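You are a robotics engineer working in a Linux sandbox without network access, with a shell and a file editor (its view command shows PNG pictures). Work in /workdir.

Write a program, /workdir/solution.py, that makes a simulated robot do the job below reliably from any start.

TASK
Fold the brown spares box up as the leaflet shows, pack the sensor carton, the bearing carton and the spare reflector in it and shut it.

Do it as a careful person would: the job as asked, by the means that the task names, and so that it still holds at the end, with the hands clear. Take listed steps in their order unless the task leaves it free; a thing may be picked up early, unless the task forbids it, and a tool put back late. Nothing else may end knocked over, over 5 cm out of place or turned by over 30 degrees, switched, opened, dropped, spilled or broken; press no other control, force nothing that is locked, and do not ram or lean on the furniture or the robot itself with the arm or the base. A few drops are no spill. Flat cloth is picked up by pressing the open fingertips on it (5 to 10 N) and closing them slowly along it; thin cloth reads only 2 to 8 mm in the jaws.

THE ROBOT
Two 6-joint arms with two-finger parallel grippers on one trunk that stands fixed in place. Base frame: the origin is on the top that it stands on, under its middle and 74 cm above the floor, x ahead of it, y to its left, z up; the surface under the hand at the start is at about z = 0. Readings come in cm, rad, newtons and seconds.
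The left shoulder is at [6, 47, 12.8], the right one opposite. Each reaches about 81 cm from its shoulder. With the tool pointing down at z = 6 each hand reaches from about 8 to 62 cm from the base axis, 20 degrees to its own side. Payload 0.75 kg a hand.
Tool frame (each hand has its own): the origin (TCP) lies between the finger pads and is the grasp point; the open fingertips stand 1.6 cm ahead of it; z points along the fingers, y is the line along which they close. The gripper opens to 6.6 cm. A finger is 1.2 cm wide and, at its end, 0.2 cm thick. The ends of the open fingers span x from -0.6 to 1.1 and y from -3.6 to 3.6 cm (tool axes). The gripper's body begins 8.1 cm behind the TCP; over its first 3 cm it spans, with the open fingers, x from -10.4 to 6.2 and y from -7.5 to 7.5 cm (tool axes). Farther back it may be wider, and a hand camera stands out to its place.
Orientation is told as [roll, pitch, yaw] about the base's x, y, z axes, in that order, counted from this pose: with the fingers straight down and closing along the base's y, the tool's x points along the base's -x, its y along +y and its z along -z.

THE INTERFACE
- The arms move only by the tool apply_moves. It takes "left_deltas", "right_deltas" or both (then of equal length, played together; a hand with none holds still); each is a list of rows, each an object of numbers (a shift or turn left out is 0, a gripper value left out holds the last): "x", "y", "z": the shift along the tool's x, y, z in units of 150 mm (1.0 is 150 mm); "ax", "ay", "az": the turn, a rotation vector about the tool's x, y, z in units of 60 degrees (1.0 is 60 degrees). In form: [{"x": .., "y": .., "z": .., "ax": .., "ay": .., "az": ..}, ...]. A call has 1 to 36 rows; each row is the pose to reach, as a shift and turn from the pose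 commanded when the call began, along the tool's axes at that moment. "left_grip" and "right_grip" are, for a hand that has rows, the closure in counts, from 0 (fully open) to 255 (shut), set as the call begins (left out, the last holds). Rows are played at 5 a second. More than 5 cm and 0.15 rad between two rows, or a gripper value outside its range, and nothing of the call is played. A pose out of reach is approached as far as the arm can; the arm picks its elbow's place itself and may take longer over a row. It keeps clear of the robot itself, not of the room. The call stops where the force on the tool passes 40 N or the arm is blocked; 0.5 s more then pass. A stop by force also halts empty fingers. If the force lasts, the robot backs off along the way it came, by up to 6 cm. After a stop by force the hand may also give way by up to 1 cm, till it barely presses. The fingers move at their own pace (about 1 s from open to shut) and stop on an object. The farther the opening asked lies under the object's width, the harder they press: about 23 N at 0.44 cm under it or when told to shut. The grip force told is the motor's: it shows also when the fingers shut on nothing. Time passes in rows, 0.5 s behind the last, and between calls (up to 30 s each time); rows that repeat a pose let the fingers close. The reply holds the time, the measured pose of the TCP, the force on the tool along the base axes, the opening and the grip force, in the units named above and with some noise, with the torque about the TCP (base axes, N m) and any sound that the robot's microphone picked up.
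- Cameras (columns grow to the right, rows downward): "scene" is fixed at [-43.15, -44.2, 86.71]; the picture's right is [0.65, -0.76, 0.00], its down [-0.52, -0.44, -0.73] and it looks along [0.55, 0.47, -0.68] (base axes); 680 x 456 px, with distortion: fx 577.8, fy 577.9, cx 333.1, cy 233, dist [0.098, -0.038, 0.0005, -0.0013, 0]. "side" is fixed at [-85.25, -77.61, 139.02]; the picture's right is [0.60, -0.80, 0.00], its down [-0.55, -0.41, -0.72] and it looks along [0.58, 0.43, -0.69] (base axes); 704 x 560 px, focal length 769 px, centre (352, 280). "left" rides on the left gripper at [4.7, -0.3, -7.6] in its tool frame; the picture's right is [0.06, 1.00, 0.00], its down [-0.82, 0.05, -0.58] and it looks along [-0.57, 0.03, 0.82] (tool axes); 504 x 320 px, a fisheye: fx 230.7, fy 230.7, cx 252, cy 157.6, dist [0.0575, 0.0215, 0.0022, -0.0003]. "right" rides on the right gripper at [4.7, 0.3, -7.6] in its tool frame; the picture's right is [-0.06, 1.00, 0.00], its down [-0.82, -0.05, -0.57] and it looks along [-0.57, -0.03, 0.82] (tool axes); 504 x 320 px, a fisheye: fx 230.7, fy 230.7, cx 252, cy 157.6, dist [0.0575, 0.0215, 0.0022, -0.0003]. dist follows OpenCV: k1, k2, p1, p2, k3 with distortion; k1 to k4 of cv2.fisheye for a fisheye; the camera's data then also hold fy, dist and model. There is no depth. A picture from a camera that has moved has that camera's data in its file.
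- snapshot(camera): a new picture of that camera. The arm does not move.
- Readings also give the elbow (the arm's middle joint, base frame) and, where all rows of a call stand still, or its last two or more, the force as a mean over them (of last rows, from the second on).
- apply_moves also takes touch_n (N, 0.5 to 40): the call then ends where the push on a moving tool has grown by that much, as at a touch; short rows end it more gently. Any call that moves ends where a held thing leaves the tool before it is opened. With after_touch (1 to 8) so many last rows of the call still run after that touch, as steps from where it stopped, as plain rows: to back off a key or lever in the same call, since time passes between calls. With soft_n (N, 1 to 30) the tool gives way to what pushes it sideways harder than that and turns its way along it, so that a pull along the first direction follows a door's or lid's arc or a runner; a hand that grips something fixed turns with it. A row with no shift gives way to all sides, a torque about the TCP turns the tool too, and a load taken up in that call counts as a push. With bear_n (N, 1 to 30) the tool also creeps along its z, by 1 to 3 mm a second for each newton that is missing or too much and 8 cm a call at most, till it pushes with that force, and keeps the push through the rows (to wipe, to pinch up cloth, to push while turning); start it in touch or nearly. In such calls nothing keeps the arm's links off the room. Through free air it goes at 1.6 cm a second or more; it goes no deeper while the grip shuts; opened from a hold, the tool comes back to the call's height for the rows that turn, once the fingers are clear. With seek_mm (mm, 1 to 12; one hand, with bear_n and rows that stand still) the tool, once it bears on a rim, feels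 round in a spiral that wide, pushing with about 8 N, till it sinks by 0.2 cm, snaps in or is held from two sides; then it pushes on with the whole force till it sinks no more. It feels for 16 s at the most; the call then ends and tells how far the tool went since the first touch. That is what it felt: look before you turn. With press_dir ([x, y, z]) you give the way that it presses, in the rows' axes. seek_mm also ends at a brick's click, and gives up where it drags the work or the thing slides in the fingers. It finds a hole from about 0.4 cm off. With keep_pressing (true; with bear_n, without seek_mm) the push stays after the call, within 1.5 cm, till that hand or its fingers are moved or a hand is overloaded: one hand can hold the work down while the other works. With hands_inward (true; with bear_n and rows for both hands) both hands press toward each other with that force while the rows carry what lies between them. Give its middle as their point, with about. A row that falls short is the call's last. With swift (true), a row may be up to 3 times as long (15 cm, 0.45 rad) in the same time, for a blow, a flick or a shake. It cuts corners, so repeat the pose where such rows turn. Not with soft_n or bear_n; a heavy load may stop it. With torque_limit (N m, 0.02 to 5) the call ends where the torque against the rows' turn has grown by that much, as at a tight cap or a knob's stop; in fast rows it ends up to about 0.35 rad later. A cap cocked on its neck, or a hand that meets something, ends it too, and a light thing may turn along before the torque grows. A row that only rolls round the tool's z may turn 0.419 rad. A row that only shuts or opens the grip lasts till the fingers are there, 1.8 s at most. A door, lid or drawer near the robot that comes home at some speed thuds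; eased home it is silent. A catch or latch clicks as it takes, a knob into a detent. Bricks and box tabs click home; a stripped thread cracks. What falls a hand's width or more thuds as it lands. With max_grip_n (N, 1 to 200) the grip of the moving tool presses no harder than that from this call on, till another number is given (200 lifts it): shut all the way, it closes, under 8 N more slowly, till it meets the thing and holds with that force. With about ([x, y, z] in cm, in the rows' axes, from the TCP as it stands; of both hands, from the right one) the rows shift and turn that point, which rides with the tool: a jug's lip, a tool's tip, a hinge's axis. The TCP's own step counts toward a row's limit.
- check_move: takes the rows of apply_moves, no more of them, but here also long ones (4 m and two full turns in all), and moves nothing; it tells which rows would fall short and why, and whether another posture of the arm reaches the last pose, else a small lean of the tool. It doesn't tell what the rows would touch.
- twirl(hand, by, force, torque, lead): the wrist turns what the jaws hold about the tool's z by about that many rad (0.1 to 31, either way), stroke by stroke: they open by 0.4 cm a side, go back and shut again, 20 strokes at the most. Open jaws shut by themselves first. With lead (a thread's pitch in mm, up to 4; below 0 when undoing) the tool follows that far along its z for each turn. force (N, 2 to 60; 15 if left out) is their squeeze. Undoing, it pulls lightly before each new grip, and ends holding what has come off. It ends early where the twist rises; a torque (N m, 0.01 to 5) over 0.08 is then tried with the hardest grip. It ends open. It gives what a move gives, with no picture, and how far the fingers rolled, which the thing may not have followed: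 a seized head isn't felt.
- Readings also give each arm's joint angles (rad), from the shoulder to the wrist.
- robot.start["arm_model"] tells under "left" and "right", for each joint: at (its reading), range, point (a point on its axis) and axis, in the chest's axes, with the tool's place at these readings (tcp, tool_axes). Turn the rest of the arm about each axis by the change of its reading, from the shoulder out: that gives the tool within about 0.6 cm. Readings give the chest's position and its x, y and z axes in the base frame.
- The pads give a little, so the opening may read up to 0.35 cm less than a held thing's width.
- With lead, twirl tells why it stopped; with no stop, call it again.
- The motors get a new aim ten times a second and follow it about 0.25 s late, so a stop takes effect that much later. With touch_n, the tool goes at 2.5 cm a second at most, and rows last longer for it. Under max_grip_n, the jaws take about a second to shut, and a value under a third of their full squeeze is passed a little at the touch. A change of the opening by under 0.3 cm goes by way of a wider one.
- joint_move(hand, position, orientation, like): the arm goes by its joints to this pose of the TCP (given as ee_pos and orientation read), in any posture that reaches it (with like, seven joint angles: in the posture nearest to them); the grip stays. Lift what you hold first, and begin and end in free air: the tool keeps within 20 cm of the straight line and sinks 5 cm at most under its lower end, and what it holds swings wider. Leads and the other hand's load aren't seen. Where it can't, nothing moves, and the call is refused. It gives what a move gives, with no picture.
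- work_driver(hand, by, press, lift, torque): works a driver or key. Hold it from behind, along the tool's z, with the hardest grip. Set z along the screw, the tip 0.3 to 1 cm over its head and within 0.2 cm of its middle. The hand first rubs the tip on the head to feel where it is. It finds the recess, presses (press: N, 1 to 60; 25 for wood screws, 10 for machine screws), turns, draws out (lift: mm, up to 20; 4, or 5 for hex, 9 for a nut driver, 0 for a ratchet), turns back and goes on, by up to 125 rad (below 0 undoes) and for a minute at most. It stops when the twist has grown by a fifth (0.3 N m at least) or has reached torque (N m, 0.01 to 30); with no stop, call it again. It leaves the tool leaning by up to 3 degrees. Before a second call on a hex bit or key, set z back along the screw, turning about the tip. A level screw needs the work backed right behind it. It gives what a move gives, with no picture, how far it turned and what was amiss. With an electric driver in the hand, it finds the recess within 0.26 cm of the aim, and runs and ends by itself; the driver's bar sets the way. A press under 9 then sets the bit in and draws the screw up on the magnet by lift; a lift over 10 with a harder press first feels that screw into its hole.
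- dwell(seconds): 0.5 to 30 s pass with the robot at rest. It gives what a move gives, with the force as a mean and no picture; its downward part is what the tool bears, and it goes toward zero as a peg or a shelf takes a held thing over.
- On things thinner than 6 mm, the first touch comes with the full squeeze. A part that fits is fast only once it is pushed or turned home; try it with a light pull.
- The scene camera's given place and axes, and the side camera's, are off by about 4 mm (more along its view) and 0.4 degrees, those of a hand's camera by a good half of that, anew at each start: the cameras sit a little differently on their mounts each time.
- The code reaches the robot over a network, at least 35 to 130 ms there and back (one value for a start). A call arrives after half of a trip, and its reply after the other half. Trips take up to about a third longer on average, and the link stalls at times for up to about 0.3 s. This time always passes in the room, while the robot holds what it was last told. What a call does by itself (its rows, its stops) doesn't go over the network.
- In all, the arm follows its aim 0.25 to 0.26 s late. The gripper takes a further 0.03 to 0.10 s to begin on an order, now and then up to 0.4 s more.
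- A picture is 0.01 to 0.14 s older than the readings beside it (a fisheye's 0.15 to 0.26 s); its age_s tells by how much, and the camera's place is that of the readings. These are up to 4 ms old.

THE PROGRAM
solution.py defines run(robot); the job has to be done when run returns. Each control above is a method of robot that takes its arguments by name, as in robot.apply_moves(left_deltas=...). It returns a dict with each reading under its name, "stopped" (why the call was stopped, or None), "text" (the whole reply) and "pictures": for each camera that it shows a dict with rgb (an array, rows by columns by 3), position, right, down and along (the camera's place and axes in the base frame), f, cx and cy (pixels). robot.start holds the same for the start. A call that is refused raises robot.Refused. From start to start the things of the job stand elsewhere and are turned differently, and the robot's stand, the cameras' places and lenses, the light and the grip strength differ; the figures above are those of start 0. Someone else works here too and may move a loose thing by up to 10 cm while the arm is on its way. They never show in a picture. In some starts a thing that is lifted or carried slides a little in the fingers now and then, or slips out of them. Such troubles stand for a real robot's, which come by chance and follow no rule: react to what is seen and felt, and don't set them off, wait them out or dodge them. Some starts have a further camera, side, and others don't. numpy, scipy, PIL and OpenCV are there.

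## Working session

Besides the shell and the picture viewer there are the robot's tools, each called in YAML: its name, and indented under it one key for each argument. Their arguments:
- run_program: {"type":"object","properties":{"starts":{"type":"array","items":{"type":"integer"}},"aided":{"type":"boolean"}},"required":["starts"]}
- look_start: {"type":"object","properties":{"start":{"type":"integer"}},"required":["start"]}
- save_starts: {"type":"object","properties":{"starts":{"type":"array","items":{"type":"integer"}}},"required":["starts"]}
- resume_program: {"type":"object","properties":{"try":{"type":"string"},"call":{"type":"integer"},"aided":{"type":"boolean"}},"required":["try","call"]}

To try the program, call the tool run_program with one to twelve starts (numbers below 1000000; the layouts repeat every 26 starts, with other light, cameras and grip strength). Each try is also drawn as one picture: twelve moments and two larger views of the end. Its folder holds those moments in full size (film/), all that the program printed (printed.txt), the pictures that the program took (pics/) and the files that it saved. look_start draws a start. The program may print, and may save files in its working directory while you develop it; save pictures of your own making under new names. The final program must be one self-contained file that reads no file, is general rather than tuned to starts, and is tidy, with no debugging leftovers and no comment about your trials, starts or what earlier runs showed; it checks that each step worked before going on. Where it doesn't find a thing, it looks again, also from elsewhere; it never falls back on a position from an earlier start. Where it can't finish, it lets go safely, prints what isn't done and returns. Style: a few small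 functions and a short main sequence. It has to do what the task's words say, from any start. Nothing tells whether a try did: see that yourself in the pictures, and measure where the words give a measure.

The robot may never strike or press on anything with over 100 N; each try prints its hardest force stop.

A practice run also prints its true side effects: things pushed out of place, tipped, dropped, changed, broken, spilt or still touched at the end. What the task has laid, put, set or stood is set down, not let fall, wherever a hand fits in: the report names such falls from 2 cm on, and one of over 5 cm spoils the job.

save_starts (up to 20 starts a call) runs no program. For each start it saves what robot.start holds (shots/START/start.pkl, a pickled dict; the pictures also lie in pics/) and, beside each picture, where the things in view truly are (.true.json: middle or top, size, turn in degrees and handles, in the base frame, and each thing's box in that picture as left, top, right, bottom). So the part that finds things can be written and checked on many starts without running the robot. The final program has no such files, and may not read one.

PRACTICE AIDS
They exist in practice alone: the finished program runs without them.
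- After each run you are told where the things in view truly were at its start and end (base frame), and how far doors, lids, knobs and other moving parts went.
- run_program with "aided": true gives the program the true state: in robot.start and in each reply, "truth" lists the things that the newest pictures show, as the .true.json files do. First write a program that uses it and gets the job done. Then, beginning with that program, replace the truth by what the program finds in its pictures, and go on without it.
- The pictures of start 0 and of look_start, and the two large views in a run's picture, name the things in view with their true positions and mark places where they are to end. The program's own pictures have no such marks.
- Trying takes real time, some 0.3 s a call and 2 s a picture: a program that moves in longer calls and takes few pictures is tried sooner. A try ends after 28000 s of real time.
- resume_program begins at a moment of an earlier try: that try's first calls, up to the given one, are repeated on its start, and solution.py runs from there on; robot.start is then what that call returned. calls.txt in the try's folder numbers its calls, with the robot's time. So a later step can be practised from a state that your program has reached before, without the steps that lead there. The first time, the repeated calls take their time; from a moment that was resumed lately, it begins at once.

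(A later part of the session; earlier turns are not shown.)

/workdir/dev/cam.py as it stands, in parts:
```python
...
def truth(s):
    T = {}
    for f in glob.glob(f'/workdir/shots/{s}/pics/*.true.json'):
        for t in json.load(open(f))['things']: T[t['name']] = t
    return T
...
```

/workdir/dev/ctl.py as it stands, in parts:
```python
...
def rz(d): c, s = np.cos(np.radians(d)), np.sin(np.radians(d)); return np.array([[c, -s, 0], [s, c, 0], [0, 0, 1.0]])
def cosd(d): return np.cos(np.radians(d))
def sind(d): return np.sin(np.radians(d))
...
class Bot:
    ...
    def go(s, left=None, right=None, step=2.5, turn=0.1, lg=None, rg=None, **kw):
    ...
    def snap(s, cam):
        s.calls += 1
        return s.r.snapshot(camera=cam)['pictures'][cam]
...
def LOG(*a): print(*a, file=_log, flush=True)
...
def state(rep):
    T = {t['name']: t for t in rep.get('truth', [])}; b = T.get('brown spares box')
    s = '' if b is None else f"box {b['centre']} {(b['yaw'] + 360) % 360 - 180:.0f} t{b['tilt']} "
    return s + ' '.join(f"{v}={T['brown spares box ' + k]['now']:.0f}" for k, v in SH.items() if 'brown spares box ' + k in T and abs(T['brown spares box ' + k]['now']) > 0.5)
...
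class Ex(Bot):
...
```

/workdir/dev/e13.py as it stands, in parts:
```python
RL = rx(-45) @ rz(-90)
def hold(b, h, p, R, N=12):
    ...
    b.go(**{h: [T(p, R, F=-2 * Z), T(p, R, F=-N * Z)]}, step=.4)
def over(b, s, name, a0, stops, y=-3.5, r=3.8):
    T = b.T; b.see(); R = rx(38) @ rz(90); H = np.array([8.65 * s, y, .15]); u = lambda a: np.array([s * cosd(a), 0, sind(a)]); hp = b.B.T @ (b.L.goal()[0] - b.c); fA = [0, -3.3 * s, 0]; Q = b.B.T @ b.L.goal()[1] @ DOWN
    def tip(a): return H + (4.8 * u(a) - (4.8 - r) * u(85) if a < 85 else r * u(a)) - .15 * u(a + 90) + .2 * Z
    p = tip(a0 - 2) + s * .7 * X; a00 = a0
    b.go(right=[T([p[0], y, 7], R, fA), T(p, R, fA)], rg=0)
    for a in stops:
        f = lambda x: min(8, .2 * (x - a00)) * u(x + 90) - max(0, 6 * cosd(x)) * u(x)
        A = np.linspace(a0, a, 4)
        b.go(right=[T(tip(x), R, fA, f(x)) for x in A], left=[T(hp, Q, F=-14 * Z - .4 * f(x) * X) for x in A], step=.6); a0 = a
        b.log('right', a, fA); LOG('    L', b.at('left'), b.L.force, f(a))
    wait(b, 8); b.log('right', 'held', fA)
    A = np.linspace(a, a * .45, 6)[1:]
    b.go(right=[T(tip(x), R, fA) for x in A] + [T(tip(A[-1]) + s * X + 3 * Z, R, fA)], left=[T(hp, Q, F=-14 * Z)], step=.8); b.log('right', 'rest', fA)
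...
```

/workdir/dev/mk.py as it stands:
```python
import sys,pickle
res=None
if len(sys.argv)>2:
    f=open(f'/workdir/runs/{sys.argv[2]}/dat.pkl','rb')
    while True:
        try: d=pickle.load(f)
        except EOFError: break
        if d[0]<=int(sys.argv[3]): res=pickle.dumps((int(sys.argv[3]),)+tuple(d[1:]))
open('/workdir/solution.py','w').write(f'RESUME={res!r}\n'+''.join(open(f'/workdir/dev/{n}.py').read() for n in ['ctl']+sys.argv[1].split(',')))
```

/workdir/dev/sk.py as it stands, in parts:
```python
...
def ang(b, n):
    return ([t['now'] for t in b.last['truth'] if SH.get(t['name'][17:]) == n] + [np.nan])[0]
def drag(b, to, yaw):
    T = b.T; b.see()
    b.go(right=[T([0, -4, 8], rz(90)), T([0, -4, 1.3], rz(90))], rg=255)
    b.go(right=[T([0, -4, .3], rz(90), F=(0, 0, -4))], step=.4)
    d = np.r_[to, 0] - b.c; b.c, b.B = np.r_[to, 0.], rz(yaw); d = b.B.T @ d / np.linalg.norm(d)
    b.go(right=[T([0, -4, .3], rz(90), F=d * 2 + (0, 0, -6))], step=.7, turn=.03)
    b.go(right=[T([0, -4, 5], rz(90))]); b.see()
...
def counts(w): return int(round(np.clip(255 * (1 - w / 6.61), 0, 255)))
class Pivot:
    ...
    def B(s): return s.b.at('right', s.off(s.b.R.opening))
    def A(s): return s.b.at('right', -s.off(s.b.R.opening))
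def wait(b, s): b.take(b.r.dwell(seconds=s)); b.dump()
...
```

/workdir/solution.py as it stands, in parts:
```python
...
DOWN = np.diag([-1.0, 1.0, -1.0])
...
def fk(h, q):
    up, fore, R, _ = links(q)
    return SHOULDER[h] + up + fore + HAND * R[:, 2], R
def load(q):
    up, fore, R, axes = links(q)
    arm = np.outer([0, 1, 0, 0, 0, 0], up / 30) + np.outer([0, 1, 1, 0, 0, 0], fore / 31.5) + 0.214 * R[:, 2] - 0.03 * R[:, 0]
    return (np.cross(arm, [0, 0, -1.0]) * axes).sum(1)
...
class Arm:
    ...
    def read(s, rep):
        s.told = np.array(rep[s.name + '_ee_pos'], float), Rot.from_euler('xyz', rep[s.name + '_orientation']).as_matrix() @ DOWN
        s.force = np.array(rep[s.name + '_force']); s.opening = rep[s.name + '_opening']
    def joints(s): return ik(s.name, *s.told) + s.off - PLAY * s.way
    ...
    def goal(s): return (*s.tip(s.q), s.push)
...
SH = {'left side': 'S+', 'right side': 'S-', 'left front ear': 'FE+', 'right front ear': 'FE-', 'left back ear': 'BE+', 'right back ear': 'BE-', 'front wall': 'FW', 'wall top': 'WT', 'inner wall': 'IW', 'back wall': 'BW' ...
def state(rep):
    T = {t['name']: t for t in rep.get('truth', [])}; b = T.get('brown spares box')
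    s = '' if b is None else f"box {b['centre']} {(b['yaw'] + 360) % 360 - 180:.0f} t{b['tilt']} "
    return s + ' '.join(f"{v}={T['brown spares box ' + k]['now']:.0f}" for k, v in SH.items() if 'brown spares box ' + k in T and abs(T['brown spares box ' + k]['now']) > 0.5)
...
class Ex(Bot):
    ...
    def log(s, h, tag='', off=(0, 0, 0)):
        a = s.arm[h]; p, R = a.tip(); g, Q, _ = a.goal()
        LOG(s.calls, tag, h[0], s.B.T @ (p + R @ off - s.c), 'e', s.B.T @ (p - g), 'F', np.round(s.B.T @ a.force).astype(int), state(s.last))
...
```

```bash
cd /workdir && cat > dev/dry.py <<'EOF'
"""kinematic dry run of solution.py: python dev/dry.py x y yaw"""
import sys, numpy as np, os
os.chdir('/tmp'); G = {}; exec(open('/workdir/solution.py').read(), G); globals().update({k: G[k] for k in ('Rot', 'DOWN', 'SH', 'fk', 'ik', 'TIP')})
bx, by, yaw = map(float, sys.argv[1:4])
def grid(x, y, z): return np.array([[a, b, c] for a in np.linspace(*x, 4) for b in np.linspace(*y, 7) for c in np.linspace(*z, 3)])
BODY = np.r_[grid((-2.5, 2.5), (-7.5, 7.5), (-11.5, -9.3)), grid((-12.5, -8), (-3, 3), (-16, -12)), grid((2, 6.2), (-2.2, 2.2), (-12, -8.5)), grid((-3, 3), (-3, 3), (-22, -12))]
bots = []; init = G['Bot'].__init__
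def patched(s, r): init(s, r); bots.append(s)
G['Bot'].__init__ = patched
class R:
    Refused = Exception; n = 0; op = {'left': 6.61, 'right': 6.61}
    def rep(s):
        d = dict(text='', stopped=None, truth=[dict(name='brown spares box', centre=[bx, by, .2], yaw=yaw - 180, tilt=0)] + [dict(name='brown spares box ' + k, now=float(os.environ.get('A', 20))) for k in SH])
        for h, p in (('left', [33.76, 46.98, 24.28]), ('right', [39.48, -46.89, 20.22])):
            Q = DOWN
            if bots: a = bots[0].arm[h]; p, Q = fk(h, a.q - a.off)
            d.update({h + '_ee_pos': p, h + '_orientation': Rot.from_matrix(Q @ DOWN).as_euler('xyz'), h + '_force': [0, 0, 0], h + '_opening': s.op[h]})
        return d
    def apply_moves(s, **k):
        s.n += 1
        for h in s.op:
            if h + '_grip' in k: s.op[h] = 6.61 * (1 - k[h + '_grip'] / 255) if k[h + '_grip'] < 255 else float(os.environ.get('W', 5))
        P = {h: a.goal()[0] + BODY @ a.goal()[1].T for h, a in bots[0].arm.items()}
        gap = np.linalg.norm(P['left'][:, None] - P['right'], axis=2).min(); w = []
        if gap < 3: w.append(f'gap {gap:.1f}')
        for h, a in bots[0].arm.items():
            if P[h][:, 2].min() < 1.2: w.append(f'{h} low {P[h][:, 2].min():.1f}')
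            if (P[h][:, 0] - P[h][:, 2] * .5).max() > 31 and a.goal()[0][1] < 20: w.append(f'{h} leaflet {(P[h][:, 0] - P[h][:, 2] * .5).max():.1f}')
            if np.hypot(*P[h][:, :2].T).min() < 5: w.append(f'{h} pole {np.hypot(*P[h][:, :2].T).min():.1f}')
            if a.q[4] < .3: w.append(f'{h} q4 {a.q[4]:.2f}')
        if w: print(s.n, *w)
        return s.rep()
    def dwell(s, **k): s.n += 1; return s.rep()
    def snapshot(s, camera): s.n += 1; return dict(pictures={camera: None})
r = R(); r.start = r.rep(); G['run'](r); print('calls', r.n, [l for l in open('/tmp/log.txt') if 'LIMIT' in l])
EOF
sed -i 's/RL = rx(-45)/RL = rx(-33)/' dev/e13.py && python dev/mk.py sk,e13 025_start0 48 && python dev/dry.py 15.3 -16.7 7
```

```text
4 right q4 0.14
5 right q4 0.21
9 right q4 0.27
10 right q4 0.14
15 right q4 0.14
20 right leaflet 31.4
calls 26 []
```

```bash
cd /workdir && sed -i 's/rx(38) @ rz(90)/rx(22) @ rz(90)/g; s/y=-3.5, r/y=-4.5, r/' dev/e13.py && python dev/mk.py sk,e13 025_start0 48 && python dev/dry.py 15.3 -16.7 7
```

```text
6 gap 2.8
7 gap 1.6
11 gap 1.6
12 gap 1.1
16 gap 1.1
17 gap 0.8
21 gap 1.1
22 gap 1.3
23 gap 1.2
24 gap 0.6
26 gap 2.9
calls 26 []
```

resume_program:
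  try: "025_start0"
  call: 48
  aided: true

```text
start 0: the program ran to its end; ended at 227 s after 26 calls; force stops 0; side effects: spares box is still touched; picture: runs/028_start0/film.png
truly, at the start (base frame, cm): brown spares box middle [19.5, -9.6, 0.2], turned -175.0 degrees; sensor carton middle [10.7, 32.7, 1.5], turned -14.0 degrees; brown spares box inside top [19.5, -9.7, 0.3], turned -175.0 degrees; bearing carton middle [8.3, 25.0, 1.4], turned -14.0 degrees; spare reflector middle [5.9, 17.4, 1.3], turned -21.0 degrees; orange wiper middle [35.2, 45.7, 1.9], its own corners [[25.3, 43.6, 2.6], [26.5, 51.3, 0.1], [45.1, 55.6, 0.1], [32.3, 41.2, 1.0]], 28% lying open; brown spares box lid flap middle [22.2, -39.7, 0.2], turned to 0.0 degrees (shut 90.0, open 0.0); brown spares box left lid wing middle [31.4, -29.5, 0.2], turned to 0.0 degrees (shut 90.0, open 0.0); blue t-shirt middle [57.2, 47.6, 4.6], its own corners (two of the hem, then the upper outer ends) [[47.3, 51.9, 0.2], [50.5, 50.0, 0.1], [47.5, 43.6, 3.1], [47.5, 45.1, 0.4]], the middle of its top edge [63.0, 45.4, 7.9], 13% lying open; brown spares box lid middle [21.3, -30.1, 0.2], turned to 0.0 degrees (shut 90.0, open 0.0); brown spares box left back ear middle [31.4, -19.0, 0.2], turned to 0.0 degrees (shut 90.0, open 0.0); brown spares box right lid wing middle [11.4, -31.3, 0.2], turned to 0.0 degrees (shut 90.0, open 0.0); brown spares box back wall middle [20.4, -20.1, 0.2], turned to -0.0 degrees (shut 90.0, open 0.0); spares tray middle [8.3, 25.0, 0.7], turned -17.0 degrees; brown spares box left side middle [30.5, -8.6, 0.2], turned to 0.0 degrees (shut 90.0, open 0.0); leaflet middle [48.7, -5.2, 13.3], turned -106.0 degrees
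truly, at the end (base frame, cm): brown spares box middle [15.3, -16.8, 0.2], turned -173.0 degrees; sensor carton middle [10.7, 32.7, 1.5], turned -14.0 degrees; brown spares box inside top [15.3, -17.0, 0.3], turned -173.0 degrees; bearing carton middle [8.3, 25.0, 1.4], turned -14.0 degrees; spare reflector middle [5.9, 17.4, 1.3], turned -21.0 degrees; brown spares box front wall middle [14.1, -6.3, 0.2], turned to 0.3 degrees (shut 90.0, open 0.0); brown spares box wall top middle [13.8, -3.6, 0.2], turned to -0.0 degrees (shut 90.0, open 0.0); brown spares box left side middle [23.7, -15.8, 2.6], turned to 94.6 degrees (shut 90.0, open 0.0); brown spares box left back ear middle [26.6, -25.4, 2.7], turned to -41.8 degrees (shut 90.0, open 0.0); brown spares box inner wall middle [13.5, -0.9, 0.2], turned to -0.0 degrees (shut 90.0, open 0.0); brown spares box left front ear middle [24.5, -5.7, 2.7], turned to -41.8 degrees (shut 90.0, open 0.0); brown spares box right front ear middle [4.3, -7.5, 2.5], turned to -24.0 degrees (shut 90.0, open 0.0); brown spares box right side middle [6.7, -17.8, 2.6], turned to 89.7 degrees (shut 90.0, open 0.0); brown spares box back wall middle [16.5, -27.3, 0.2], turned to 0.1 degrees (shut 90.0, open 0.0); brown spares box left lid wing middle [27.6, -36.5, 0.2], turned to 0.0 degrees (shut 90.0, open 0.0); brown spares box lid middle [17.6, -37.3, 0.2], turned to -0.1 degrees (shut 90.0, open 0.0)
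truly, parts that move: brown spares box lid flap turns from 90 (shut) to 0 (open) degrees: 0 at the start, 0 to 0 on the way, 0 at the end; brown spares box left lid wing turns from 90 (shut) to 0 (open) degrees: 0 at the start, 0 to 0 on the way, 0 at the end; brown spares box lid turns from 90 (shut) to 0 (open) degrees: 0 at the start, -0.3 to 0.1 on the way, -0.1 at the end; brown spares box left back ear turns from 90 (shut) to 0 (open) degrees: 0 at the start, -75.7 to 0.1 on the way, -41.8 at the end; brown spares box right lid wing turns from 90 (shut) to 0 (open) degrees: 0 at the start, 0 to 0 on the way, 0 at the end; brown spares box back wall turns from 90 (shut) to 0 (open) degrees: -0 at the start, -1.2 to 0.2 on the way, 0.1 at the end; brown spares box left side turns from 90 (shut) to 0 (open) degrees: 0 at the start, 0 to 160 on the way, 94.6 at the end; brown spares box right side turns from 90 (shut) to 0 (open) degrees: 17.7 at the start, 17.7 to 151.2 on the way, 89.7 at the end
```

```bash
cd /workdir && ./lg
```

```text
53 45 r [-12.    -4.95   2.6 ] e [ 0.06 -0.42 -0.05] F [-7 -5 -1] box [15.4, -16.8, 0.2] 7 t0 S+=18 S-=46
    L [1.51 6.81 0.38] [ 4.2  0.8 23. ] [6.86 0.   0.86]
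54 70 r [-9.66 -4.58  3.9 ] e [ 0.68 -0.11  0.11] F [-5  0 -3] box [15.4, -16.8, 0.2] 7 t0 S+=18 S-=78 BW=-1
    L [1.51 6.81 0.39] [ 4.5  4.9 25.4] [8.22 0.   0.81]
55 90 r [-8.27 -4.58  4.14] e [ 0.53 -0.12  0.01] F [-7 -1 -3] box [15.5, -16.8, 0.3] 7 t1 S+=18 S-=96 FW=1 BW=-1
    L [1.51 6.8  0.4 ] [ 3.4 -0.1 21.9] [8. 0. 0.]
56 held r [-8.15 -4.54  4.23] e [ 0.65 -0.08  0.11] F [-4 -2  0] box [15.5, -16.8, 0.3] 8 t1 S+=18 S-=97 FW=1 BW=-1
57 rest r [-13.27  -4.73   5.31] e [ 0.04 -0.23 -0.04] F [ 1 -1 -2] box [15.5, -16.8, 0.2] 8 t0 S+=18 S-=56 FW=1
59 90 r [-8.33 -4.66  4.11] e [ 0.47 -0.18 -0.03] F [-5 -3 -2] box [15.5, -16.8, 0.2] 8 t0 S+=18 S-=98 FW=1 BW=-1
    L [1.43 6.78 0.39] [ 4.3  1.1 24.4] [6.86 0.   0.  ]
60 120 r [-6.57 -4.85  3.62] e [ 0.31 -0.35 -0.09] F [-5 -3  1] box [15.5, -16.8, 0.2] 8 t0 S+=18 S-=126 FW=1
    L [1.43 6.78 0.39] [ 4.3  0.9 23.4] [ 6.93  0.   -4.  ]
61 held r [-6.36 -4.76  3.65] e [ 0.52 -0.27 -0.06] F [-4 -2  1] box [15.5, -16.8, 0.2] 8 t0 S+=18 S-=127 FW=1
62 rest r [-12.32  -4.6    6.05] e [ 0.19 -0.1  -0.1 ] F [ 0  0 -3] box [15.5, -16.8, 0.2] 8 t0 S+=18 S-=75 FW=1
64 120 r [-6.58 -4.85  3.45] e [ 0.3  -0.38 -0.27] F [-6 -2  0] box [15.5, -16.8, 0.2] 8 t0 S+=18 S-=127 FW=1
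    L [1.42 6.78 0.39] [ 4.6 -0.6 22.7] [ 6.93  0.   -4.  ]
65 150 r [-5.62 -4.8   2.51] e [-0.19 -0.26  0.11] F [-6 -8 20] box [15.5, -16.8, 0.1] 8 t0 S+=18 S-=146 FE-=-25 BE-=-25 FW=1
    L [1.41 6.78 0.39] [ 2.7 -0.5 23.6] [ 4.    0.   -6.93]
66 held r [-5.42 -4.78  2.24] e [ 0.01 -0.26 -0.15] F [-5 -2  8] box [15.6, -16.8, 0.2] 8 t0 S+=18 S-=151 FE-=-47 BE-=-47 FW=1
67 rest r [-11.45  -4.56   6.68] e [ 0.09 -0.07 -0.05] F [ 1  0 -1] box [15.6, -16.8, 0.2] 8 t0 S+=18 S-=90 FE-=-24 BE-=-24 FW=1
69 60 r [10.72 -4.84  3.27] e [-0.37 -0.34 -0.12] F [ 8 -1  2] box [15.4, -16.8, 0.2] 7 t0 S+=62 S-=90 FE-=-24 FW=1
    L [1.26 6.75 0.4 ] [-4.   0.6 26.7] [-8.43  0.    1.4 ]
70 100 r [ 7.17 -4.71  3.53] e [-0.96 -0.25 -0.52] F [ 6  2 -1] box [15.4, -16.8, 0.2] 7 t0 S+=110 S-=90 FE-=-24 BE-=-24 FW=1
    L [1.26 6.76 0.4 ] [-3.5 -2.8 23.7] [-7.88  0.   -1.39]
71 140 r [ 5.71 -4.9   2.72] e [-0.12 -0.38 -0.18] F [8 1 6] box [15.3, -16.8, 0.2] 7 t0 S+=138 S-=90 FE+=-5 FE-=-24 BE+=-5 BE-=-24
    L [1.25 6.75 0.4 ] [-2.1  1.3 23.3] [-5.14  0.   -6.13]
72 170 r [ 5.79 -4.61  1.92] e [ 0.86 -0.02  0.68] F [ 1 -9 28] box [15.3, -16.8, 0.1] 7 t0 S+=148 S-=90 FE+=-30 FE-=-24 BE+=-30 BE-=-24
    L [1.26 6.76 0.39] [-0.2  0.8 24.5] [-1.39  0.   -7.88]
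73 held r [ 5.47 -4.56  1.41] e [ 0.54 -0.01  0.2 ] F [ 5 -1 18] box [15.3, -16.8, 0.1] 7 t0 S+=160 S-=90 FE+=-76 FE-=-24 BE+=-76 BE-=-24
74 rest r [10.86 -4.59  6.79] e [ 0.03 -0.1  -0.19] F [ 0  0 -2] box [15.3, -16.8, 0.2] 7 t0 S+=95 S-=90 FE+=-42 FE-=-24 BE+=-42
```

```bash
cd /workdir
cat tab.py; python - <<'EOF'
import json,glob
t=json.load(open(glob.glob('/workdir/shots/0/pics/*scene.true.json')[0]))
T=t if isinstance(t,list) else t.get('things',t)
for x in T:
    if x['name'] in('leaflet','spares tray','sensor carton','brown spares box'): print(x)
EOF
```

```text
import json,glob,pickle,numpy as np
P={}
for s in range(26):
    T={}
    for f in glob.glob(f'shots/{s}/pics/*.true.json'):
        for t in json.load(open(f))['things']: T[t['name']]=t
    d=pickle.load(open(f'shots/{s}/start.pkl','rb'))
    b=T['brown spares box']
    g=lambda n:(T[n]['centre'][:2],T[n].get('yaw')) if n in T else None
    print(s,'box',g('brown spares box'),b['size'],'bear',g('bearing carton'),'leaf',g('leaflet'),'cam',d['pictures']['scene']['position'].round(), [n for n in T if not n.startswith('brown') and n not in ('sensor carton','bearing carton','spare reflector','leaflet','spares tray','orange wiper','blue t-shirt')])
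    a=np.radians(b['yaw']);R=np.array([[np.cos(a),-np.sin(a),0],[np.sin(a),np.cos(a),0],[0,0,1]]);c=np.array(b['centre']);c[2]=0
    for n,t in T.items():
        if 'moves' in t:
            P.setdefault(n,[]).append(np.r_[R.T@(t['centre']-c),R.T@(t['pivot']-c),R.T@t['axis'],t['now'],t['shut_open'],R.T@(t['handles'][0]-c) if 'handles' in t else [0,0,0]])
np.set_printoptions(precision=2,suppress=True,linewidth=200)
for n,v in P.items(): print(n[17:].ljust(16),len(v),np.mean(v,0), np.std(v,0).max().round(2))
{'name': 'brown spares box', 'centre': [19.5, -9.6, 0.2], 'size': [17.3, 16.3, 0.3], 'yaw': -175.0, 'tilt': 0, 'foot_top_z': [0.0, 0.3], 'box': [345, 265, 466, 365]}
{'name': 'sensor carton', 'centre': [10.7, 32.7, 1.5], 'size': [7.0, 4.0, 2.2], 'yaw': -14.0, 'tilt': 0, 'foot_top_z': [0.4, 2.6], 'box': [202, 221, 234, 247]}
{'name': 'spares tray', 'centre': [8.3, 25.0, 0.7], 'size': [14.0, 26.0, 1.4], 'yaw': -17.0, 'tilt': 0, 'foot_top_z': [0.0, 1.4], 'box': [182, 217, 297, 313]}
{'name': 'leaflet', 'centre': [48.7, -5.2, 13.3], 'size': [42.0, 19.3, 26.5], 'yaw': -106.0, 'tilt': 0, 'foot_top_z': [0.0, 26.5], 'box': [374, 66, 603, 302]}
```

```bash
cd /workdir && cat dev/cam.py && cat dev/trk0.py && python tab.py | cut -c1-170
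```

```text
import numpy as np, cv2, json, glob, pickle
def project(c, P):
    P = np.asarray(P, float) - c['position']
    x, y, z = P @ np.array(c['right']), P @ np.array(c['down']), P @ np.array(c['along'])
    d = c.get('dist')
    if c.get('model') == 'fisheye':
        r = np.hypot(x, y) + 1e-9; t = np.arctan2(r, z); t2 = t * t
        k = t * (1 + t2 * (d[0] + t2 * (d[1] + t2 * (d[2] + t2 * d[3])))) / r
        u, v = x * k, y * k
    else:
        u, v = x / z, y / z
        if d is not None:
            r2 = u * u + v * v; k = 1 + r2 * (d[0] + r2 * (d[1] + r2 * d[4]))
            u, v = u * k + 2 * d[2] * u * v + d[3] * (r2 + 2 * u * u), v * k + d[2] * (r2 + 2 * v * v) + 2 * d[3] * u * v
    return np.stack([c['cx'] + c['f'] * u, c['cy'] + c.get('fy', c['f']) * v], -1)
def truth(s):
    T = {}
    for f in glob.glob(f'/workdir/shots/{s}/pics/*.true.json'):
        for t in json.load(open(f))['things']: T[t['name']] = t
    return T
def start(s): return pickle.load(open(f'/workdir/shots/{s}/start.pkl', 'rb'))
import sys; sys.path.insert(0,'/workdir/dev')
from cam import *
from scipy.optimize import least_squares
exec(open('/workdir/dev/lib0.py').read()); exec(open('/workdir/dev/kin.py').read())
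HALF=[(0,18.35),(3.1,18.35),(3.3,18.6),(6.3,18.6),(6.5,18.35),(8.15,18.35),(8.4,13.65),None,(8.95,13.8),(12.2,13.8),(13.3,11.8),(13.3,7.8),None,(13.45,7.8),(13.45,-7.8),None,(13.3,-7.8),(13.3,-11.3),(12.2,-13.2),(8.95,-13.2),None,(8.3,-13.45),(9.3,-13.85),(10.3,-14.9),(11.3,-16.4),(12.17,-18),(12.17,-26.1),(8.25,-27.65),None,(7.7,-28.3),(6.5,-32.25),(0,-32.25)]
def outline(step=0.5):
    P,N=[],[]
    for a,b in zip(HALF[:-1],HALF[1:]):
        if a is None or b is None: continue
        a,b=np.array(a),np.array(b);L=np.linalg.norm(b-a);n=int((L-0.4)/step)
        for k in range(n):
            p=a+(b-a)*(0.2+(L-.4)*(k+.5)/n)/L; d=(b-a)/L
            for s in (1,-1): P.append([s*p[0],p[1],0.3]); N.append([-s*d[1],d[0],0])
    return np.array(P),np.array(N)
def sample(img,uv):
    uv=uv.astype(np.float32); return cv2.remap(img,uv[...,0],uv[...,1],cv2.INTER_LINEAR,borderValue=0)
def moved(c,x,about):
    R=Rot.from_rotvec(x[3:]).as_matrix(); d=dict(c)
    d['position']=about+x[:3]+R@(c['position']-about)
    for k in ('right','down','along'): d[k]=R@c[k]
    return d
def edges(c,img,P,N,rng):
    uv=project(c,P); T=np.cross(N,[0,0,1.]); t=project(c,P+.1*T)-uv; n=np.c_[t[:,1],-t[:,0]]; n/=np.linalg.norm(n,axis=1)[:,None]
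    n*=np.sign(((project(c,P+.1*N)-uv)*n).sum(1))[:,None]
    s=np.arange(-rng-4,rng+4.1,.5); pr=sample(img,uv[:,None]+s[None,:,None]*n[:,None])
    f=(pr[...,0]-pr[...,1])/(pr.sum(2)+30); g=(pr[...,0]-pr[...,2])/(pr.sum(2)+30)
    sc=(f[:,4:-12]-f[:,12:-4])*((f[:,:-16]>0.0)&(g[:,:-16]>0.04)&(f[:,16:]<-0.025))
    k=sc.argmax(1); i=np.arange(len(k)); ok=sc[i,k]>0.03
    w=pr[i[:,None],k[:,None]+np.arange(17)]; d=w[:,0]-w[:,-1]
    a=((w-w[:,-1:])*d[:,None]).sum(2)/((d*d).sum(1)[:,None]+1e-6)
    fw=f[i[:,None],k[:,None]+np.arange(17)]; a=(fw-fw[:,-1:])/(fw[:,:1]-fw[:,-1:]+1e-9)
    off=s[k]+(a.clip(0,1).sum(1)-.5)*.5
    return ok,uv+off[:,None]*n,n
def fit(c,o,B,about,x=None):
    P,N=outline(); P=o+P@B.T; N=N@B.T; P[((c['position']-P)*N).sum(1)>0,2]=0.0
    img=c['rgb'].astype(np.float32); x=np.zeros(6) if x is None else x
    for rng in (35,15,6,3):
        ok,m,n=edges(moved(c,x,about),img,P,N,rng)
        f=lambda x:np.r_[((project(moved(c,x,about),P[ok])-m[ok])*n[ok]).sum(1),x[:3]*.5,x[3:]*5]
        r=least_squares(f,x,loss='cauchy',f_scale=max(.6,rng/6)); x=r.x
    C=np.linalg.inv(r.jac.T@r.jac)
    return x,ok.sum(),np.median(np.abs(r.fun)),np.sqrt(np.diag(C))
0 box ([19.5, -9.6], -175.0) [17.3, 16.3, 0.3] bear ([8.3, 25.0], -14.0) leaf ([48.7, -5.2], -106.0) cam [-43. -44.  87.] []
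1 box ([10.5, -16.2], 169.0) [17.3, 16.3, 0.3] bear ([5.8, 22.7], 2.0) leaf ([43.3, -7.2], -98.0) cam [-40.  65.  74.] []
2 box ([19.4, -12.6], -166.0) [17.3, 16.3, 0.3] bear ([16.7, 21.6], 100.0) leaf ([47.3, -12.2], -83.0) cam [-20.  53.  75.] []
3 box ([12.8, -22.0], 171.0) [17.3, 16.3, 0.3] bear ([14.1, 24.0], 176.0) leaf ([48.3, -19.1], -86.0) cam [-33.   3. 143.] []
4 box ([13.9, -18.1], -169.0) [17.3, 16.3, 0.3] bear ([34.0, 13.0], 110.0) leaf ([49.0, -21.3], -89.0) cam [-28.  39.  71.] []
5 box ([20.8, -12.3], -170.0) [17.3, 16.3, 0.3] bear ([9.6, 23.6], 178.0) leaf ([47.1, -11.3], -79.0) cam [-48.  68. 112.] []
6 box ([11.3, -23.0], -144.0) [17.3, 16.3, 0.3] bear ([26.0, 12.3], 109.0) leaf ([50.0, -22.7], -80.0) cam [-26.  49.  62.] []
7 box ([7.3, -16.9], 167.0) [17.3, 16.3, 0.3] bear ([17.8, 14.9], -80.0) leaf ([47.4, -14.0], -100.0) cam [-21.  40.  78.] []
8 box ([11.3, -17.6], 148.0) [17.3, 16.3, 0.3] bear ([19.6, 15.7], -84.0) leaf ([46.9, -22.7], -96.0) cam [-20.  39.  81.] []
9 box ([17.3, -22.3], -175.0) [17.3, 16.3, 0.3] bear ([26.7, 12.4], -91.0) leaf ([48.7, -24.8], -94.0) cam [-36.  44. 107.] []
10 box ([13.4, -18.6], -155.0) [17.3, 16.3, 0.3] bear ([20.9, 21.1], 179.0) leaf ([48.2, -16.0], -74.0) cam [-37.  37.  78.] []
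11 box ([13.7, -15.3], 174.0) [17.3, 16.3, 0.3] bear ([22.6, 15.2], 113.0) leaf ([48.0, -24.8], -106.0) cam [-6. 44. 79.] []
12 box ([12.9, -14.2], -179.0) [17.3, 16.3, 0.3] bear ([13.8, 21.1], -78.0) leaf ([44.0, -13.6], -81.0) cam [-30.  38.  98.] []
13 box ([7.9, -15.1], -178.0) [17.3, 16.3, 0.3] bear ([24.5, 16.0], 109.0) leaf ([48.2, -26.8], -74.0) cam [-26.  21.  90.] []
14 box ([12.0, -19.4], 166.0) [17.3, 16.3, 0.3] bear ([25.7, 13.6], -87.0) leaf ([49.9, -19.0], -93.0) cam [-5. 37. 82.] []
15 box ([15.8, -18.7], -177.0) [17.3, 16.3, 0.3] bear ([12.0, 21.0], 1.0) leaf ([48.2, -18.6], -82.0) cam [-29.  36.  97.] []
16 box ([15.7, 1.9], 179.0) [17.3, 16.3, 0.3] bear ([33.6, 28.8], 78.0) leaf ([48.7, -7.1], -79.0) cam [-23.  51.  76.] []
17 box ([10.3, -19.7], 172.0) [17.3, 16.3, 0.3] bear ([17.0, 14.9], 93.0) leaf ([47.4, -16.3], -103.0) cam [-14.  58.  66.] []
18 box ([17.6, -16.5], 154.0) [17.3, 16.3, 0.3] bear ([27.4, 16.6], -81.0) leaf ([47.0, -27.9], -92.0) cam [-20.  49.  66.] []
19 box ([17.9, -19.7], 142.0) [17.3, 16.3, 0.3] bear ([15.2, 16.5], 8.0) leaf ([48.2, -20.0], -88.0) cam [-38.  75. 146.] []
20 box ([15.2, -18.1], -174.0) [17.3, 16.3, 0.3] bear ([14.7, 14.7], -96.0) leaf ([49.0, -14.8], -94.0) cam [-34.  44.  68.] []
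21 box ([16.1, -13.6], -178.0) [17.3, 16.3, 0.3] bear ([17.8, 22.4], 81.0) leaf ([49.9, -12.4], -94.0) cam [-21.  63.  61.] []
22 box ([16.8, -16.8], 151.0) [17.3, 16.3, 0.3] bear ([20.7, 18.3], -177.0) leaf ([48.0, -8.1], -93.0) cam [-21.  48.  74.] []
23 box ([18.3, -20.4], 145.0) [17.3, 16.3, 0.3] bear ([12.8, 23.4], -178.0) leaf ([49.4, -24.5], -89.0) cam [-32.  57.  65.] []
24 box ([16.3, -11.5], 178.0) [17.3, 16.3, 0.3] bear ([13.2, 25.7], 88.0) leaf ([49.7, -12.0], -94.0) cam [-28.  56.  87.] []
25 box ([22.7, -13.7], 179.0) [17.3, 16.3, 0.3] bear ([15.9, 16.3], -88.0) leaf ([48.3, -22.6], -100.0) cam [-22.  46.  77.] []
lid flap         4 [ 0.03 30.21  0.2   0.02 28.24  0.2   1.    0.    0.    0.   90.    0.    0.01 31.43  0.2 ] 0.19
left lid wing    17 [-10.06  20.9    0.2   -8.22  20.62   0.2   -0.     1.     0.     0.    90.     0.   -11.42  22.03   0.2 ] 0.13
lid              5 [ 0.02 20.59  0.2  -0.   12.94  0.2   1.    0.    0.    0.   90.    0.    0.    0.    0.  ] 0.1
left back ear    25 [-11.03  10.52   0.2  -11.11   7.81   0.2    1.    -0.     0.     0.    90.     0.   -10.07  12.56   0.2 ] 0.09
right lid wing   3 [10.1  20.88  0.2   8.27 20.58  0.2  -0.   -1.    0.    0.   90.    0.   11.49 21.98  0.2 ] 0.11
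back wall        20 [-0.   10.57  0.2   0.01  8.15  0.2   1.    0.    0.    0.   90.    0.    0.    0.    0.  ] 0.06
left side        26 [-11.05  -0.02   0.2   -8.64  -0.01   0.2   -0.     1.     0.     0.    90.     0.     0.     0.     0.  ] 0.07
left front ear   22 [-11.04 -10.76   0.2  -11.12  -7.83   0.2   -1.    -0.     0.     0.    90.     0.   -10.06 -13.02   0.2 ] 0.09
front wall       22 [  0.02 -10.58   0.2    0.01  -8.15   0.2   -1.    -0.     0.     0.    90.     0.     0.     0.     0.  ] 0.07
wall top         22 [  0.01 -13.31   0.2    0.02 -12.95   0.2   -1.    -0.     0.     0.    90.     0.     0.     0.     0.  ] 0.08
inner wall       21 [  0.01 -16.01   0.2    0.01 -13.64   0.2   -1.    -0.     0.     0.    90.     0.     0.01 -17.58   0.2 ] 0.11
right front ear  10 [ 11.06 -10.74   0.2   11.16  -7.8    0.2   -1.    -0.     0.     0.    90.     0.    10.64 -13.04   0.2 ] 0.08
right side       4 [11.08 -0.    0.2   8.65  0.02  0.2   0.   -1.    0.    0.   90.    0.    0.    0.    0.  ] 0.04
right back ear   1 [11.08 10.43  0.2  11.2   7.67  0.2   1.   -0.    0.    0.   90.    0.   10.72 12.43  0.2 ] 0.0
```

```bash
cd /workdir && cat > dev/map.py <<'EOF'
import sys; sys.path.insert(0,'dev')
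from cam import *
im=np.full((560,900,3),255,np.uint8); px=lambda p:(int(450-p[1]*8-80),int(460-p[0]*8))
for v in range(-60,61,10):
    cv2.line(im,px((v,-70)),px((v,70)),(220,)*3); cv2.line(im,px((-20,v)),px((70,v)),(220,)*3)
    cv2.putText(im,str(v),px((v,45)),0,.4,(0,0,0)); cv2.putText(im,str(v),px((-11,v)),0,.4,(0,0,0))
def rect(t,sz=None):
    a=np.radians(t['yaw']);R=np.array([[np.cos(a),-np.sin(a)],[np.sin(a),np.cos(a)]]);s=np.array(sz or t['size'][:2])/2
    return [t['centre'][:2]+R@(s*k) for k in((1,1),(1,-1),(-1,-1),(-1,1))]
for s in range(26):
    T=truth(s)
    cv2.polylines(im,[np.array([px(p) for p in rect(T['spares tray'])])],True,(200,0,0))
    L=rect(T['leaflet']); cv2.line(im,px(L[1]),px(L[2]),(0,0,220)); q=min(L,key=lambda p:p[0]); cv2.putText(im,str(s),px(q),0,.35,(0,0,120))
    for n in('orange wiper','blue t-shirt'):
        if n in T: cv2.circle(im,px(T[n]['centre']),4,(0,160,0),-1)
cv2.circle(im,px((0,0)),36,(0,0,0),2); cv2.rectangle(im,px((-14,-57)),px((16,-37)),(0,0,0),2)
cv2.imwrite('pics/map.png',im)
EOF
python dev/map.py
```

```text
Traceback (most recent call last):
  File "/workdir/dev/map.py", line 12, in <module>
    cv2.polylines(im,[np.array([px(p) for p in rect(T['spares tray'])])],True,(200,0,0))
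                                                    ~^^^^^^^^^^^^^^^
KeyError: 'spares tray'
```

View /workdir/pics/map.png

```text
The path /workdir/pics/map.png does not exist. Please provide a valid path.
```

```bash
cd /workdir && sed -i "s/^    cv2.polylines/    if 'spares tray' in T: cv2.polylines/" dev/map.py && python dev/map.py
```

```text
(no output)
```

View /workdir/pics/map.png

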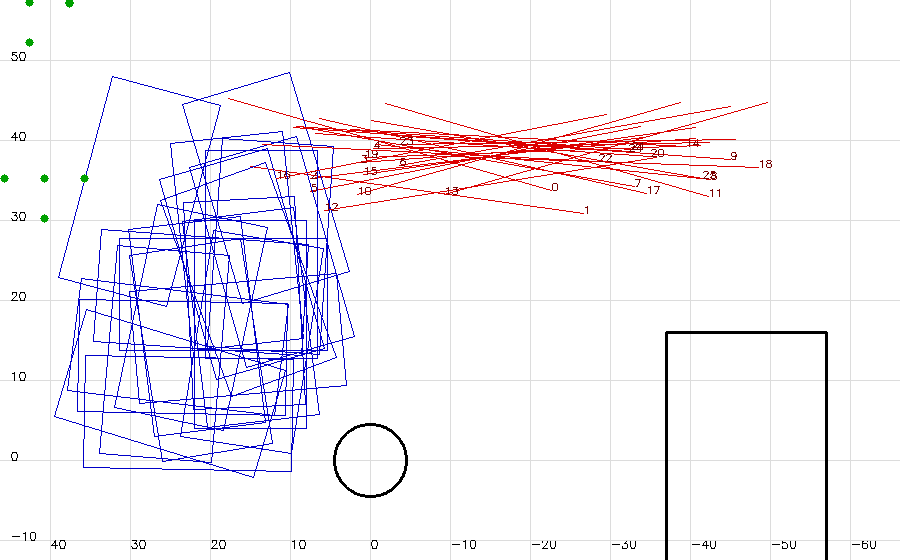

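```bash
cd /workdir
python - <<'EOF'
base=open('/workdir/dev/sk.py').read().split('def strokes')[0]
open('/workdir/dev/sk.py','w').write(base+'''def flap(b, hinge, az, flip, L, name, top=48, N=12, back=1., high=7, see=None):
    see = see or b.see; see(); P = Pivot(b, az, flip); n = rz(az)[:, 0]; c = np.r_[hinge, 0] - back * n; W = w = min(6.6, L + back + 1); a = c + w * n
    b.go(right=[P.pose(a + high * Z, 7, -w), P.pose(a + Z, 7, -w)], rg=counts(w), max_grip_n=9); w = b.R.opening
    b.go(right=[P.pose(a, 7, -w, 3)], step=.4); z = P.A()[2]; c[2] = z + .3
    b.go(right=[P.pose(c + .3 * Z, 0, w), P.pose(c, 0, w), P.pose(c, 0, w, N)], step=.3); t = 0; c = P.B()
    for k in (1, .7):
        t += np.degrees((P.A()[2] - z) / w) * k; b.go(right=[P.pose(c, t, w, N)], turn=.02)
    for k in range(6):
        r = ang(b, name); w = L * cosd(r) + back * .6; G = 9 if r < 20 else 14 if r < 33 else 20
        if r > 33: w = .8
        b.go(right=[P.pose(c, t, x, N) for x in np.linspace(W, w, int((W - w) / 1.2) + 3)] + [P.pose(c, t, w, N)] * 4, rg=255, max_grip_n=G); w = b.R.opening; o = [f'G{G} {w:.2f}/{ang(b, name):.0f} F{b.R.force[2]:.0f}']
        a = t - 14 if r < 3 else -top if w < 1.6 else -42
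        b.go(right=[P.pose(c, t, w, N)] * 2 + [P.pose(c, x, w, N) for x in np.linspace(t, a, 8)[1:]], turn=.06); o.append(f'{b.R.opening:.2f}/{ang(b, name):.0f} F{b.R.force[2]:.0f}')
        wait(b, 8 if w > 1.6 else 25); w = b.R.opening; o.append(f'{w:.2f}/{ang(b, name):.0f}')
        if w < 1.6: b.go(right=[P.pose(c, x, w, 8) for x in np.linspace(a, 0, 6)]); a = 0
        b.go(right=[P.pose(c, a, x, 6) for x in np.linspace(w, W, int((W - w) / 1.2) + 2)], rg=counts(W))
        b.go(right=[P.pose(c, x, W, 6) for x in np.linspace(a, t, 4)[1:]] + [P.pose(c, t, W, N)])
        LOG(b.calls, name, *o, '| rest', state(b.last))
        if ang(b, name) > 60: break
    b.go(right=[P.pose(c, 0, W), P.pose(c + 7 * Z - n, 0, W)])
    return z
''')
EOF
cat > dev/e14.py <<'EOF'
def ear(b, sx, sy, name, over=150, N=5, r=3.5, z=2.6, turn=.06):
    b.see(); H = np.array([8.65 * sx, 7.8 * sy, z]); a0 = -90 if (sx, sy) == (1, 1) else 90
    def pose(a, N=0, up=0, out=0): return b.T(H + r * np.array([-sx * sind(a), sy * cosd(a), 0]) + up * Z + out * sx * X, rz(a0 + sx * sy * a), F=-N * Z)
    b.go(right=[pose(0, 0, 5, .6), pose(0, 0, 0, .5)], rg=counts(3.5), max_grip_n=200)
    b.go(right=[pose(0, 0, 0, .4)] * 4 + [pose(0, 0, 0, .1), pose(0, N, 0, .1)], rg=255); b.log('right', f'{name} {b.R.opening}')
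    for a in (1, 2, 3):
        b.go(right=[pose(x, N, 0, .1) for x in np.linspace((a - 1) * over / 3, a * over / 3, 5)[1:]], turn=turn); b.log('right', b.R.opening)
    wait(b, 8); b.log('right', 'held')
    b.go(right=[pose(x, N, 0, .1) for x in np.linspace(over, 88, 5)[1:]])
    b.go(right=[pose(88, 0, 0, .1)] * 3 + [pose(88, 0, 6, .3)], rg=counts(3)); b.log('right', 'rest')
    b.go(right=[b.T([0, 0, 10], rz(90))])
def main(robot):
    b = Ex(robot); T = b.T
    drag(b, [15.5, -18.5], 5); b.go(right=[T([0, -6, 22], rz(90))], rg=0); b.snap('right'); b.go(right=[T([0, -4, 9], rz(90))])
    for s, name in ((-1, 'S-'), (1, 'S+')): flap(b, [8.65 * s, -1], 90 - 90 * s, s, 4.8, name)
    b.go(right=[T([0, -6, 22], rz(90))], rg=0); b.snap('scene'); b.snap('right')
    for sx, sy, name, N in ((1, 1, 'FE+', 5), (-1, 1, 'FE-', 3), (1, -1, 'BE+', 8), (-1, -1, 'BE-', 5)): ear(b, sx, sy, name, N=N)
    b.go(right=[T([0, -6, 22], rz(90))], rg=0); b.snap('scene'); b.snap('right')
EOF
python dev/mk.py sk,e14; A=70 W=1 python dev/dry.py 15.5 -18 5
```

```text
44 right pole 1.7
45 right pole 2.1
46 right pole 4.7
calls 73 []
```

```bash
cd /workdir && sed -i "s/^    for sx, sy, name, N in/    drag(b, [20, -18], 5)\n    for sx, sy, name, N in/" dev/e14.py && python dev/mk.py sk,e14
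```

```text
(no output)
```

run_program:
  starts: [0]
  aided: true

```text
start 0: the program ran to its end; ended at 377 s after 99 calls; force stops 0; side effects: spares box right back ear is still touched; picture: runs/029_start0/film.png
truly, at the start (base frame, cm): brown spares box middle [19.5, -9.6, 0.2], turned -175.0 degrees; sensor carton middle [10.7, 32.7, 1.5], turned -14.0 degrees; brown spares box inside top [19.5, -9.7, 0.3], turned -175.0 degrees; bearing carton middle [8.3, 25.0, 1.4], turned -14.0 degrees; spare reflector middle [5.9, 17.4, 1.3], turned -21.0 degrees; orange wiper middle [35.2, 45.7, 1.9], its own corners [[25.3, 43.6, 2.6], [26.5, 51.3, 0.1], [45.1, 55.6, 0.1], [32.3, 41.2, 1.0]], 28% lying open; brown spares box lid flap middle [22.2, -39.7, 0.2], turned to 0.0 degrees (shut 90.0, open 0.0); brown spares box left lid wing middle [31.4, -29.5, 0.2], turned to 0.0 degrees (shut 90.0, open 0.0); blue t-shirt middle [57.2, 47.6, 4.6], its own corners (two of the hem, then the upper outer ends) [[47.3, 51.9, 0.2], [50.5, 50.0, 0.1], [47.5, 43.6, 3.1], [47.5, 45.1, 0.4]], the middle of its top edge [63.0, 45.4, 7.9], 13% lying open; brown spares box lid middle [21.3, -30.1, 0.2], turned to 0.0 degrees (shut 90.0, open 0.0); brown spares box left back ear middle [31.4, -19.0, 0.2], turned to 0.0 degrees (shut 90.0, open 0.0); brown spares box right lid wing middle [11.4, -31.3, 0.2], turned to 0.0 degrees (shut 90.0, open 0.0); brown spares box back wall middle [20.4, -20.1, 0.2], turned to -0.0 degrees (shut 90.0, open 0.0); spares tray middle [8.3, 25.0, 0.7], turned -17.0 degrees; brown spares box left side middle [30.5, -8.6, 0.2], turned to 0.0 degrees (shut 90.0, open 0.0); leaflet middle [48.7, -5.2, 13.3], turned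 -106.0 degrees
truly, at the end (base frame, cm): brown spares box middle [21.2, -19.7, 0.2], turned -166.0 degrees; sensor carton middle [10.7, 32.7, 1.5], turned -14.0 degrees; brown spares box inside top [21.2, -19.8, 0.3], turned -166.0 degrees; bearing carton middle [8.3, 25.0, 1.4], turned -14.0 degrees; spare reflector middle [5.9, 17.4, 1.3], turned -21.0 degrees; brown spares box right back ear middle [17.2, -28.3, 2.4], turned to 98.0 degrees (shut 90.0, open 0.0); brown spares box back wall middle [23.7, -29.9, 0.2], turned to 0.1 degrees (shut 90.0, open 0.0); brown spares box right side middle [12.9, -21.7, 2.6], turned to 92.1 degrees (shut 90.0, open 0.0); brown spares box left back ear middle [29.4, -25.9, 3.0], turned to 85.8 degrees (shut 90.0, open 0.0); brown spares box lid middle [26.1, -39.7, 0.2], turned to -0.1 degrees (shut 90.0, open 0.0); brown spares box right lid wing middle [16.4, -42.4, 0.2], turned to 0.1 degrees (shut 90.0, open 0.0); brown spares box right front ear middle [13.8, -13.2, 2.4], turned to 85.1 degrees (shut 90.0, open 0.0); brown spares box left side middle [30.0, -17.5, 2.5], turned to 79.0 degrees (shut 90.0, open 0.0); brown spares box front wall middle [18.7, -9.4, 0.2], turned to -0.0 degrees (shut 90.0, open 0.0); brown spares box left front ear middle [25.3, -10.1, 3.1], turned to 80.5 degrees (shut 90.0, open 0.0); brown spares box left lid wing middle [35.9, -37.6, 0.2], turned to 0.0 degrees (shut 90.0, open 0.0)
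truly, parts that move: brown spares box lid flap turns from 90 (shut) to 0 (open) degrees: 0 at the start, 0 to 0 on the way, 0 at the end; brown spares box left lid wing turns from 90 (shut) to 0 (open) degrees: 0 at the start, 0 to 0 on the way, 0 at the end; brown spares box lid turns from 90 (shut) to 0 (open) degrees: 0 at the start, -0.1 to 0.1 on the way, -0.1 at the end; brown spares box left back ear turns from 90 (shut) to 0 (open) degrees: 0 at the start, -0.3 to 146.9 on the way, 85.8 at the end; brown spares box right lid wing turns from 90 (shut) to 0 (open) degrees: 0 at the start, 0 to 0.2 on the way, 0.1 at the end; brown spares box back wall turns from 90 (shut) to 0 (open) degrees: -0 at the start, -1.1 to 1.3 on the way, 0.1 at the end; brown spares box left side turns from 90 (shut) to 0 (open) degrees: 0 at the start, 0 to 132.5 on the way, 79 at the end; brown spares box right side turns from 90 (shut) to 0 (open) degrees: 0 at the start, 0 to 132.4 on the way, 92.1 at the end
```

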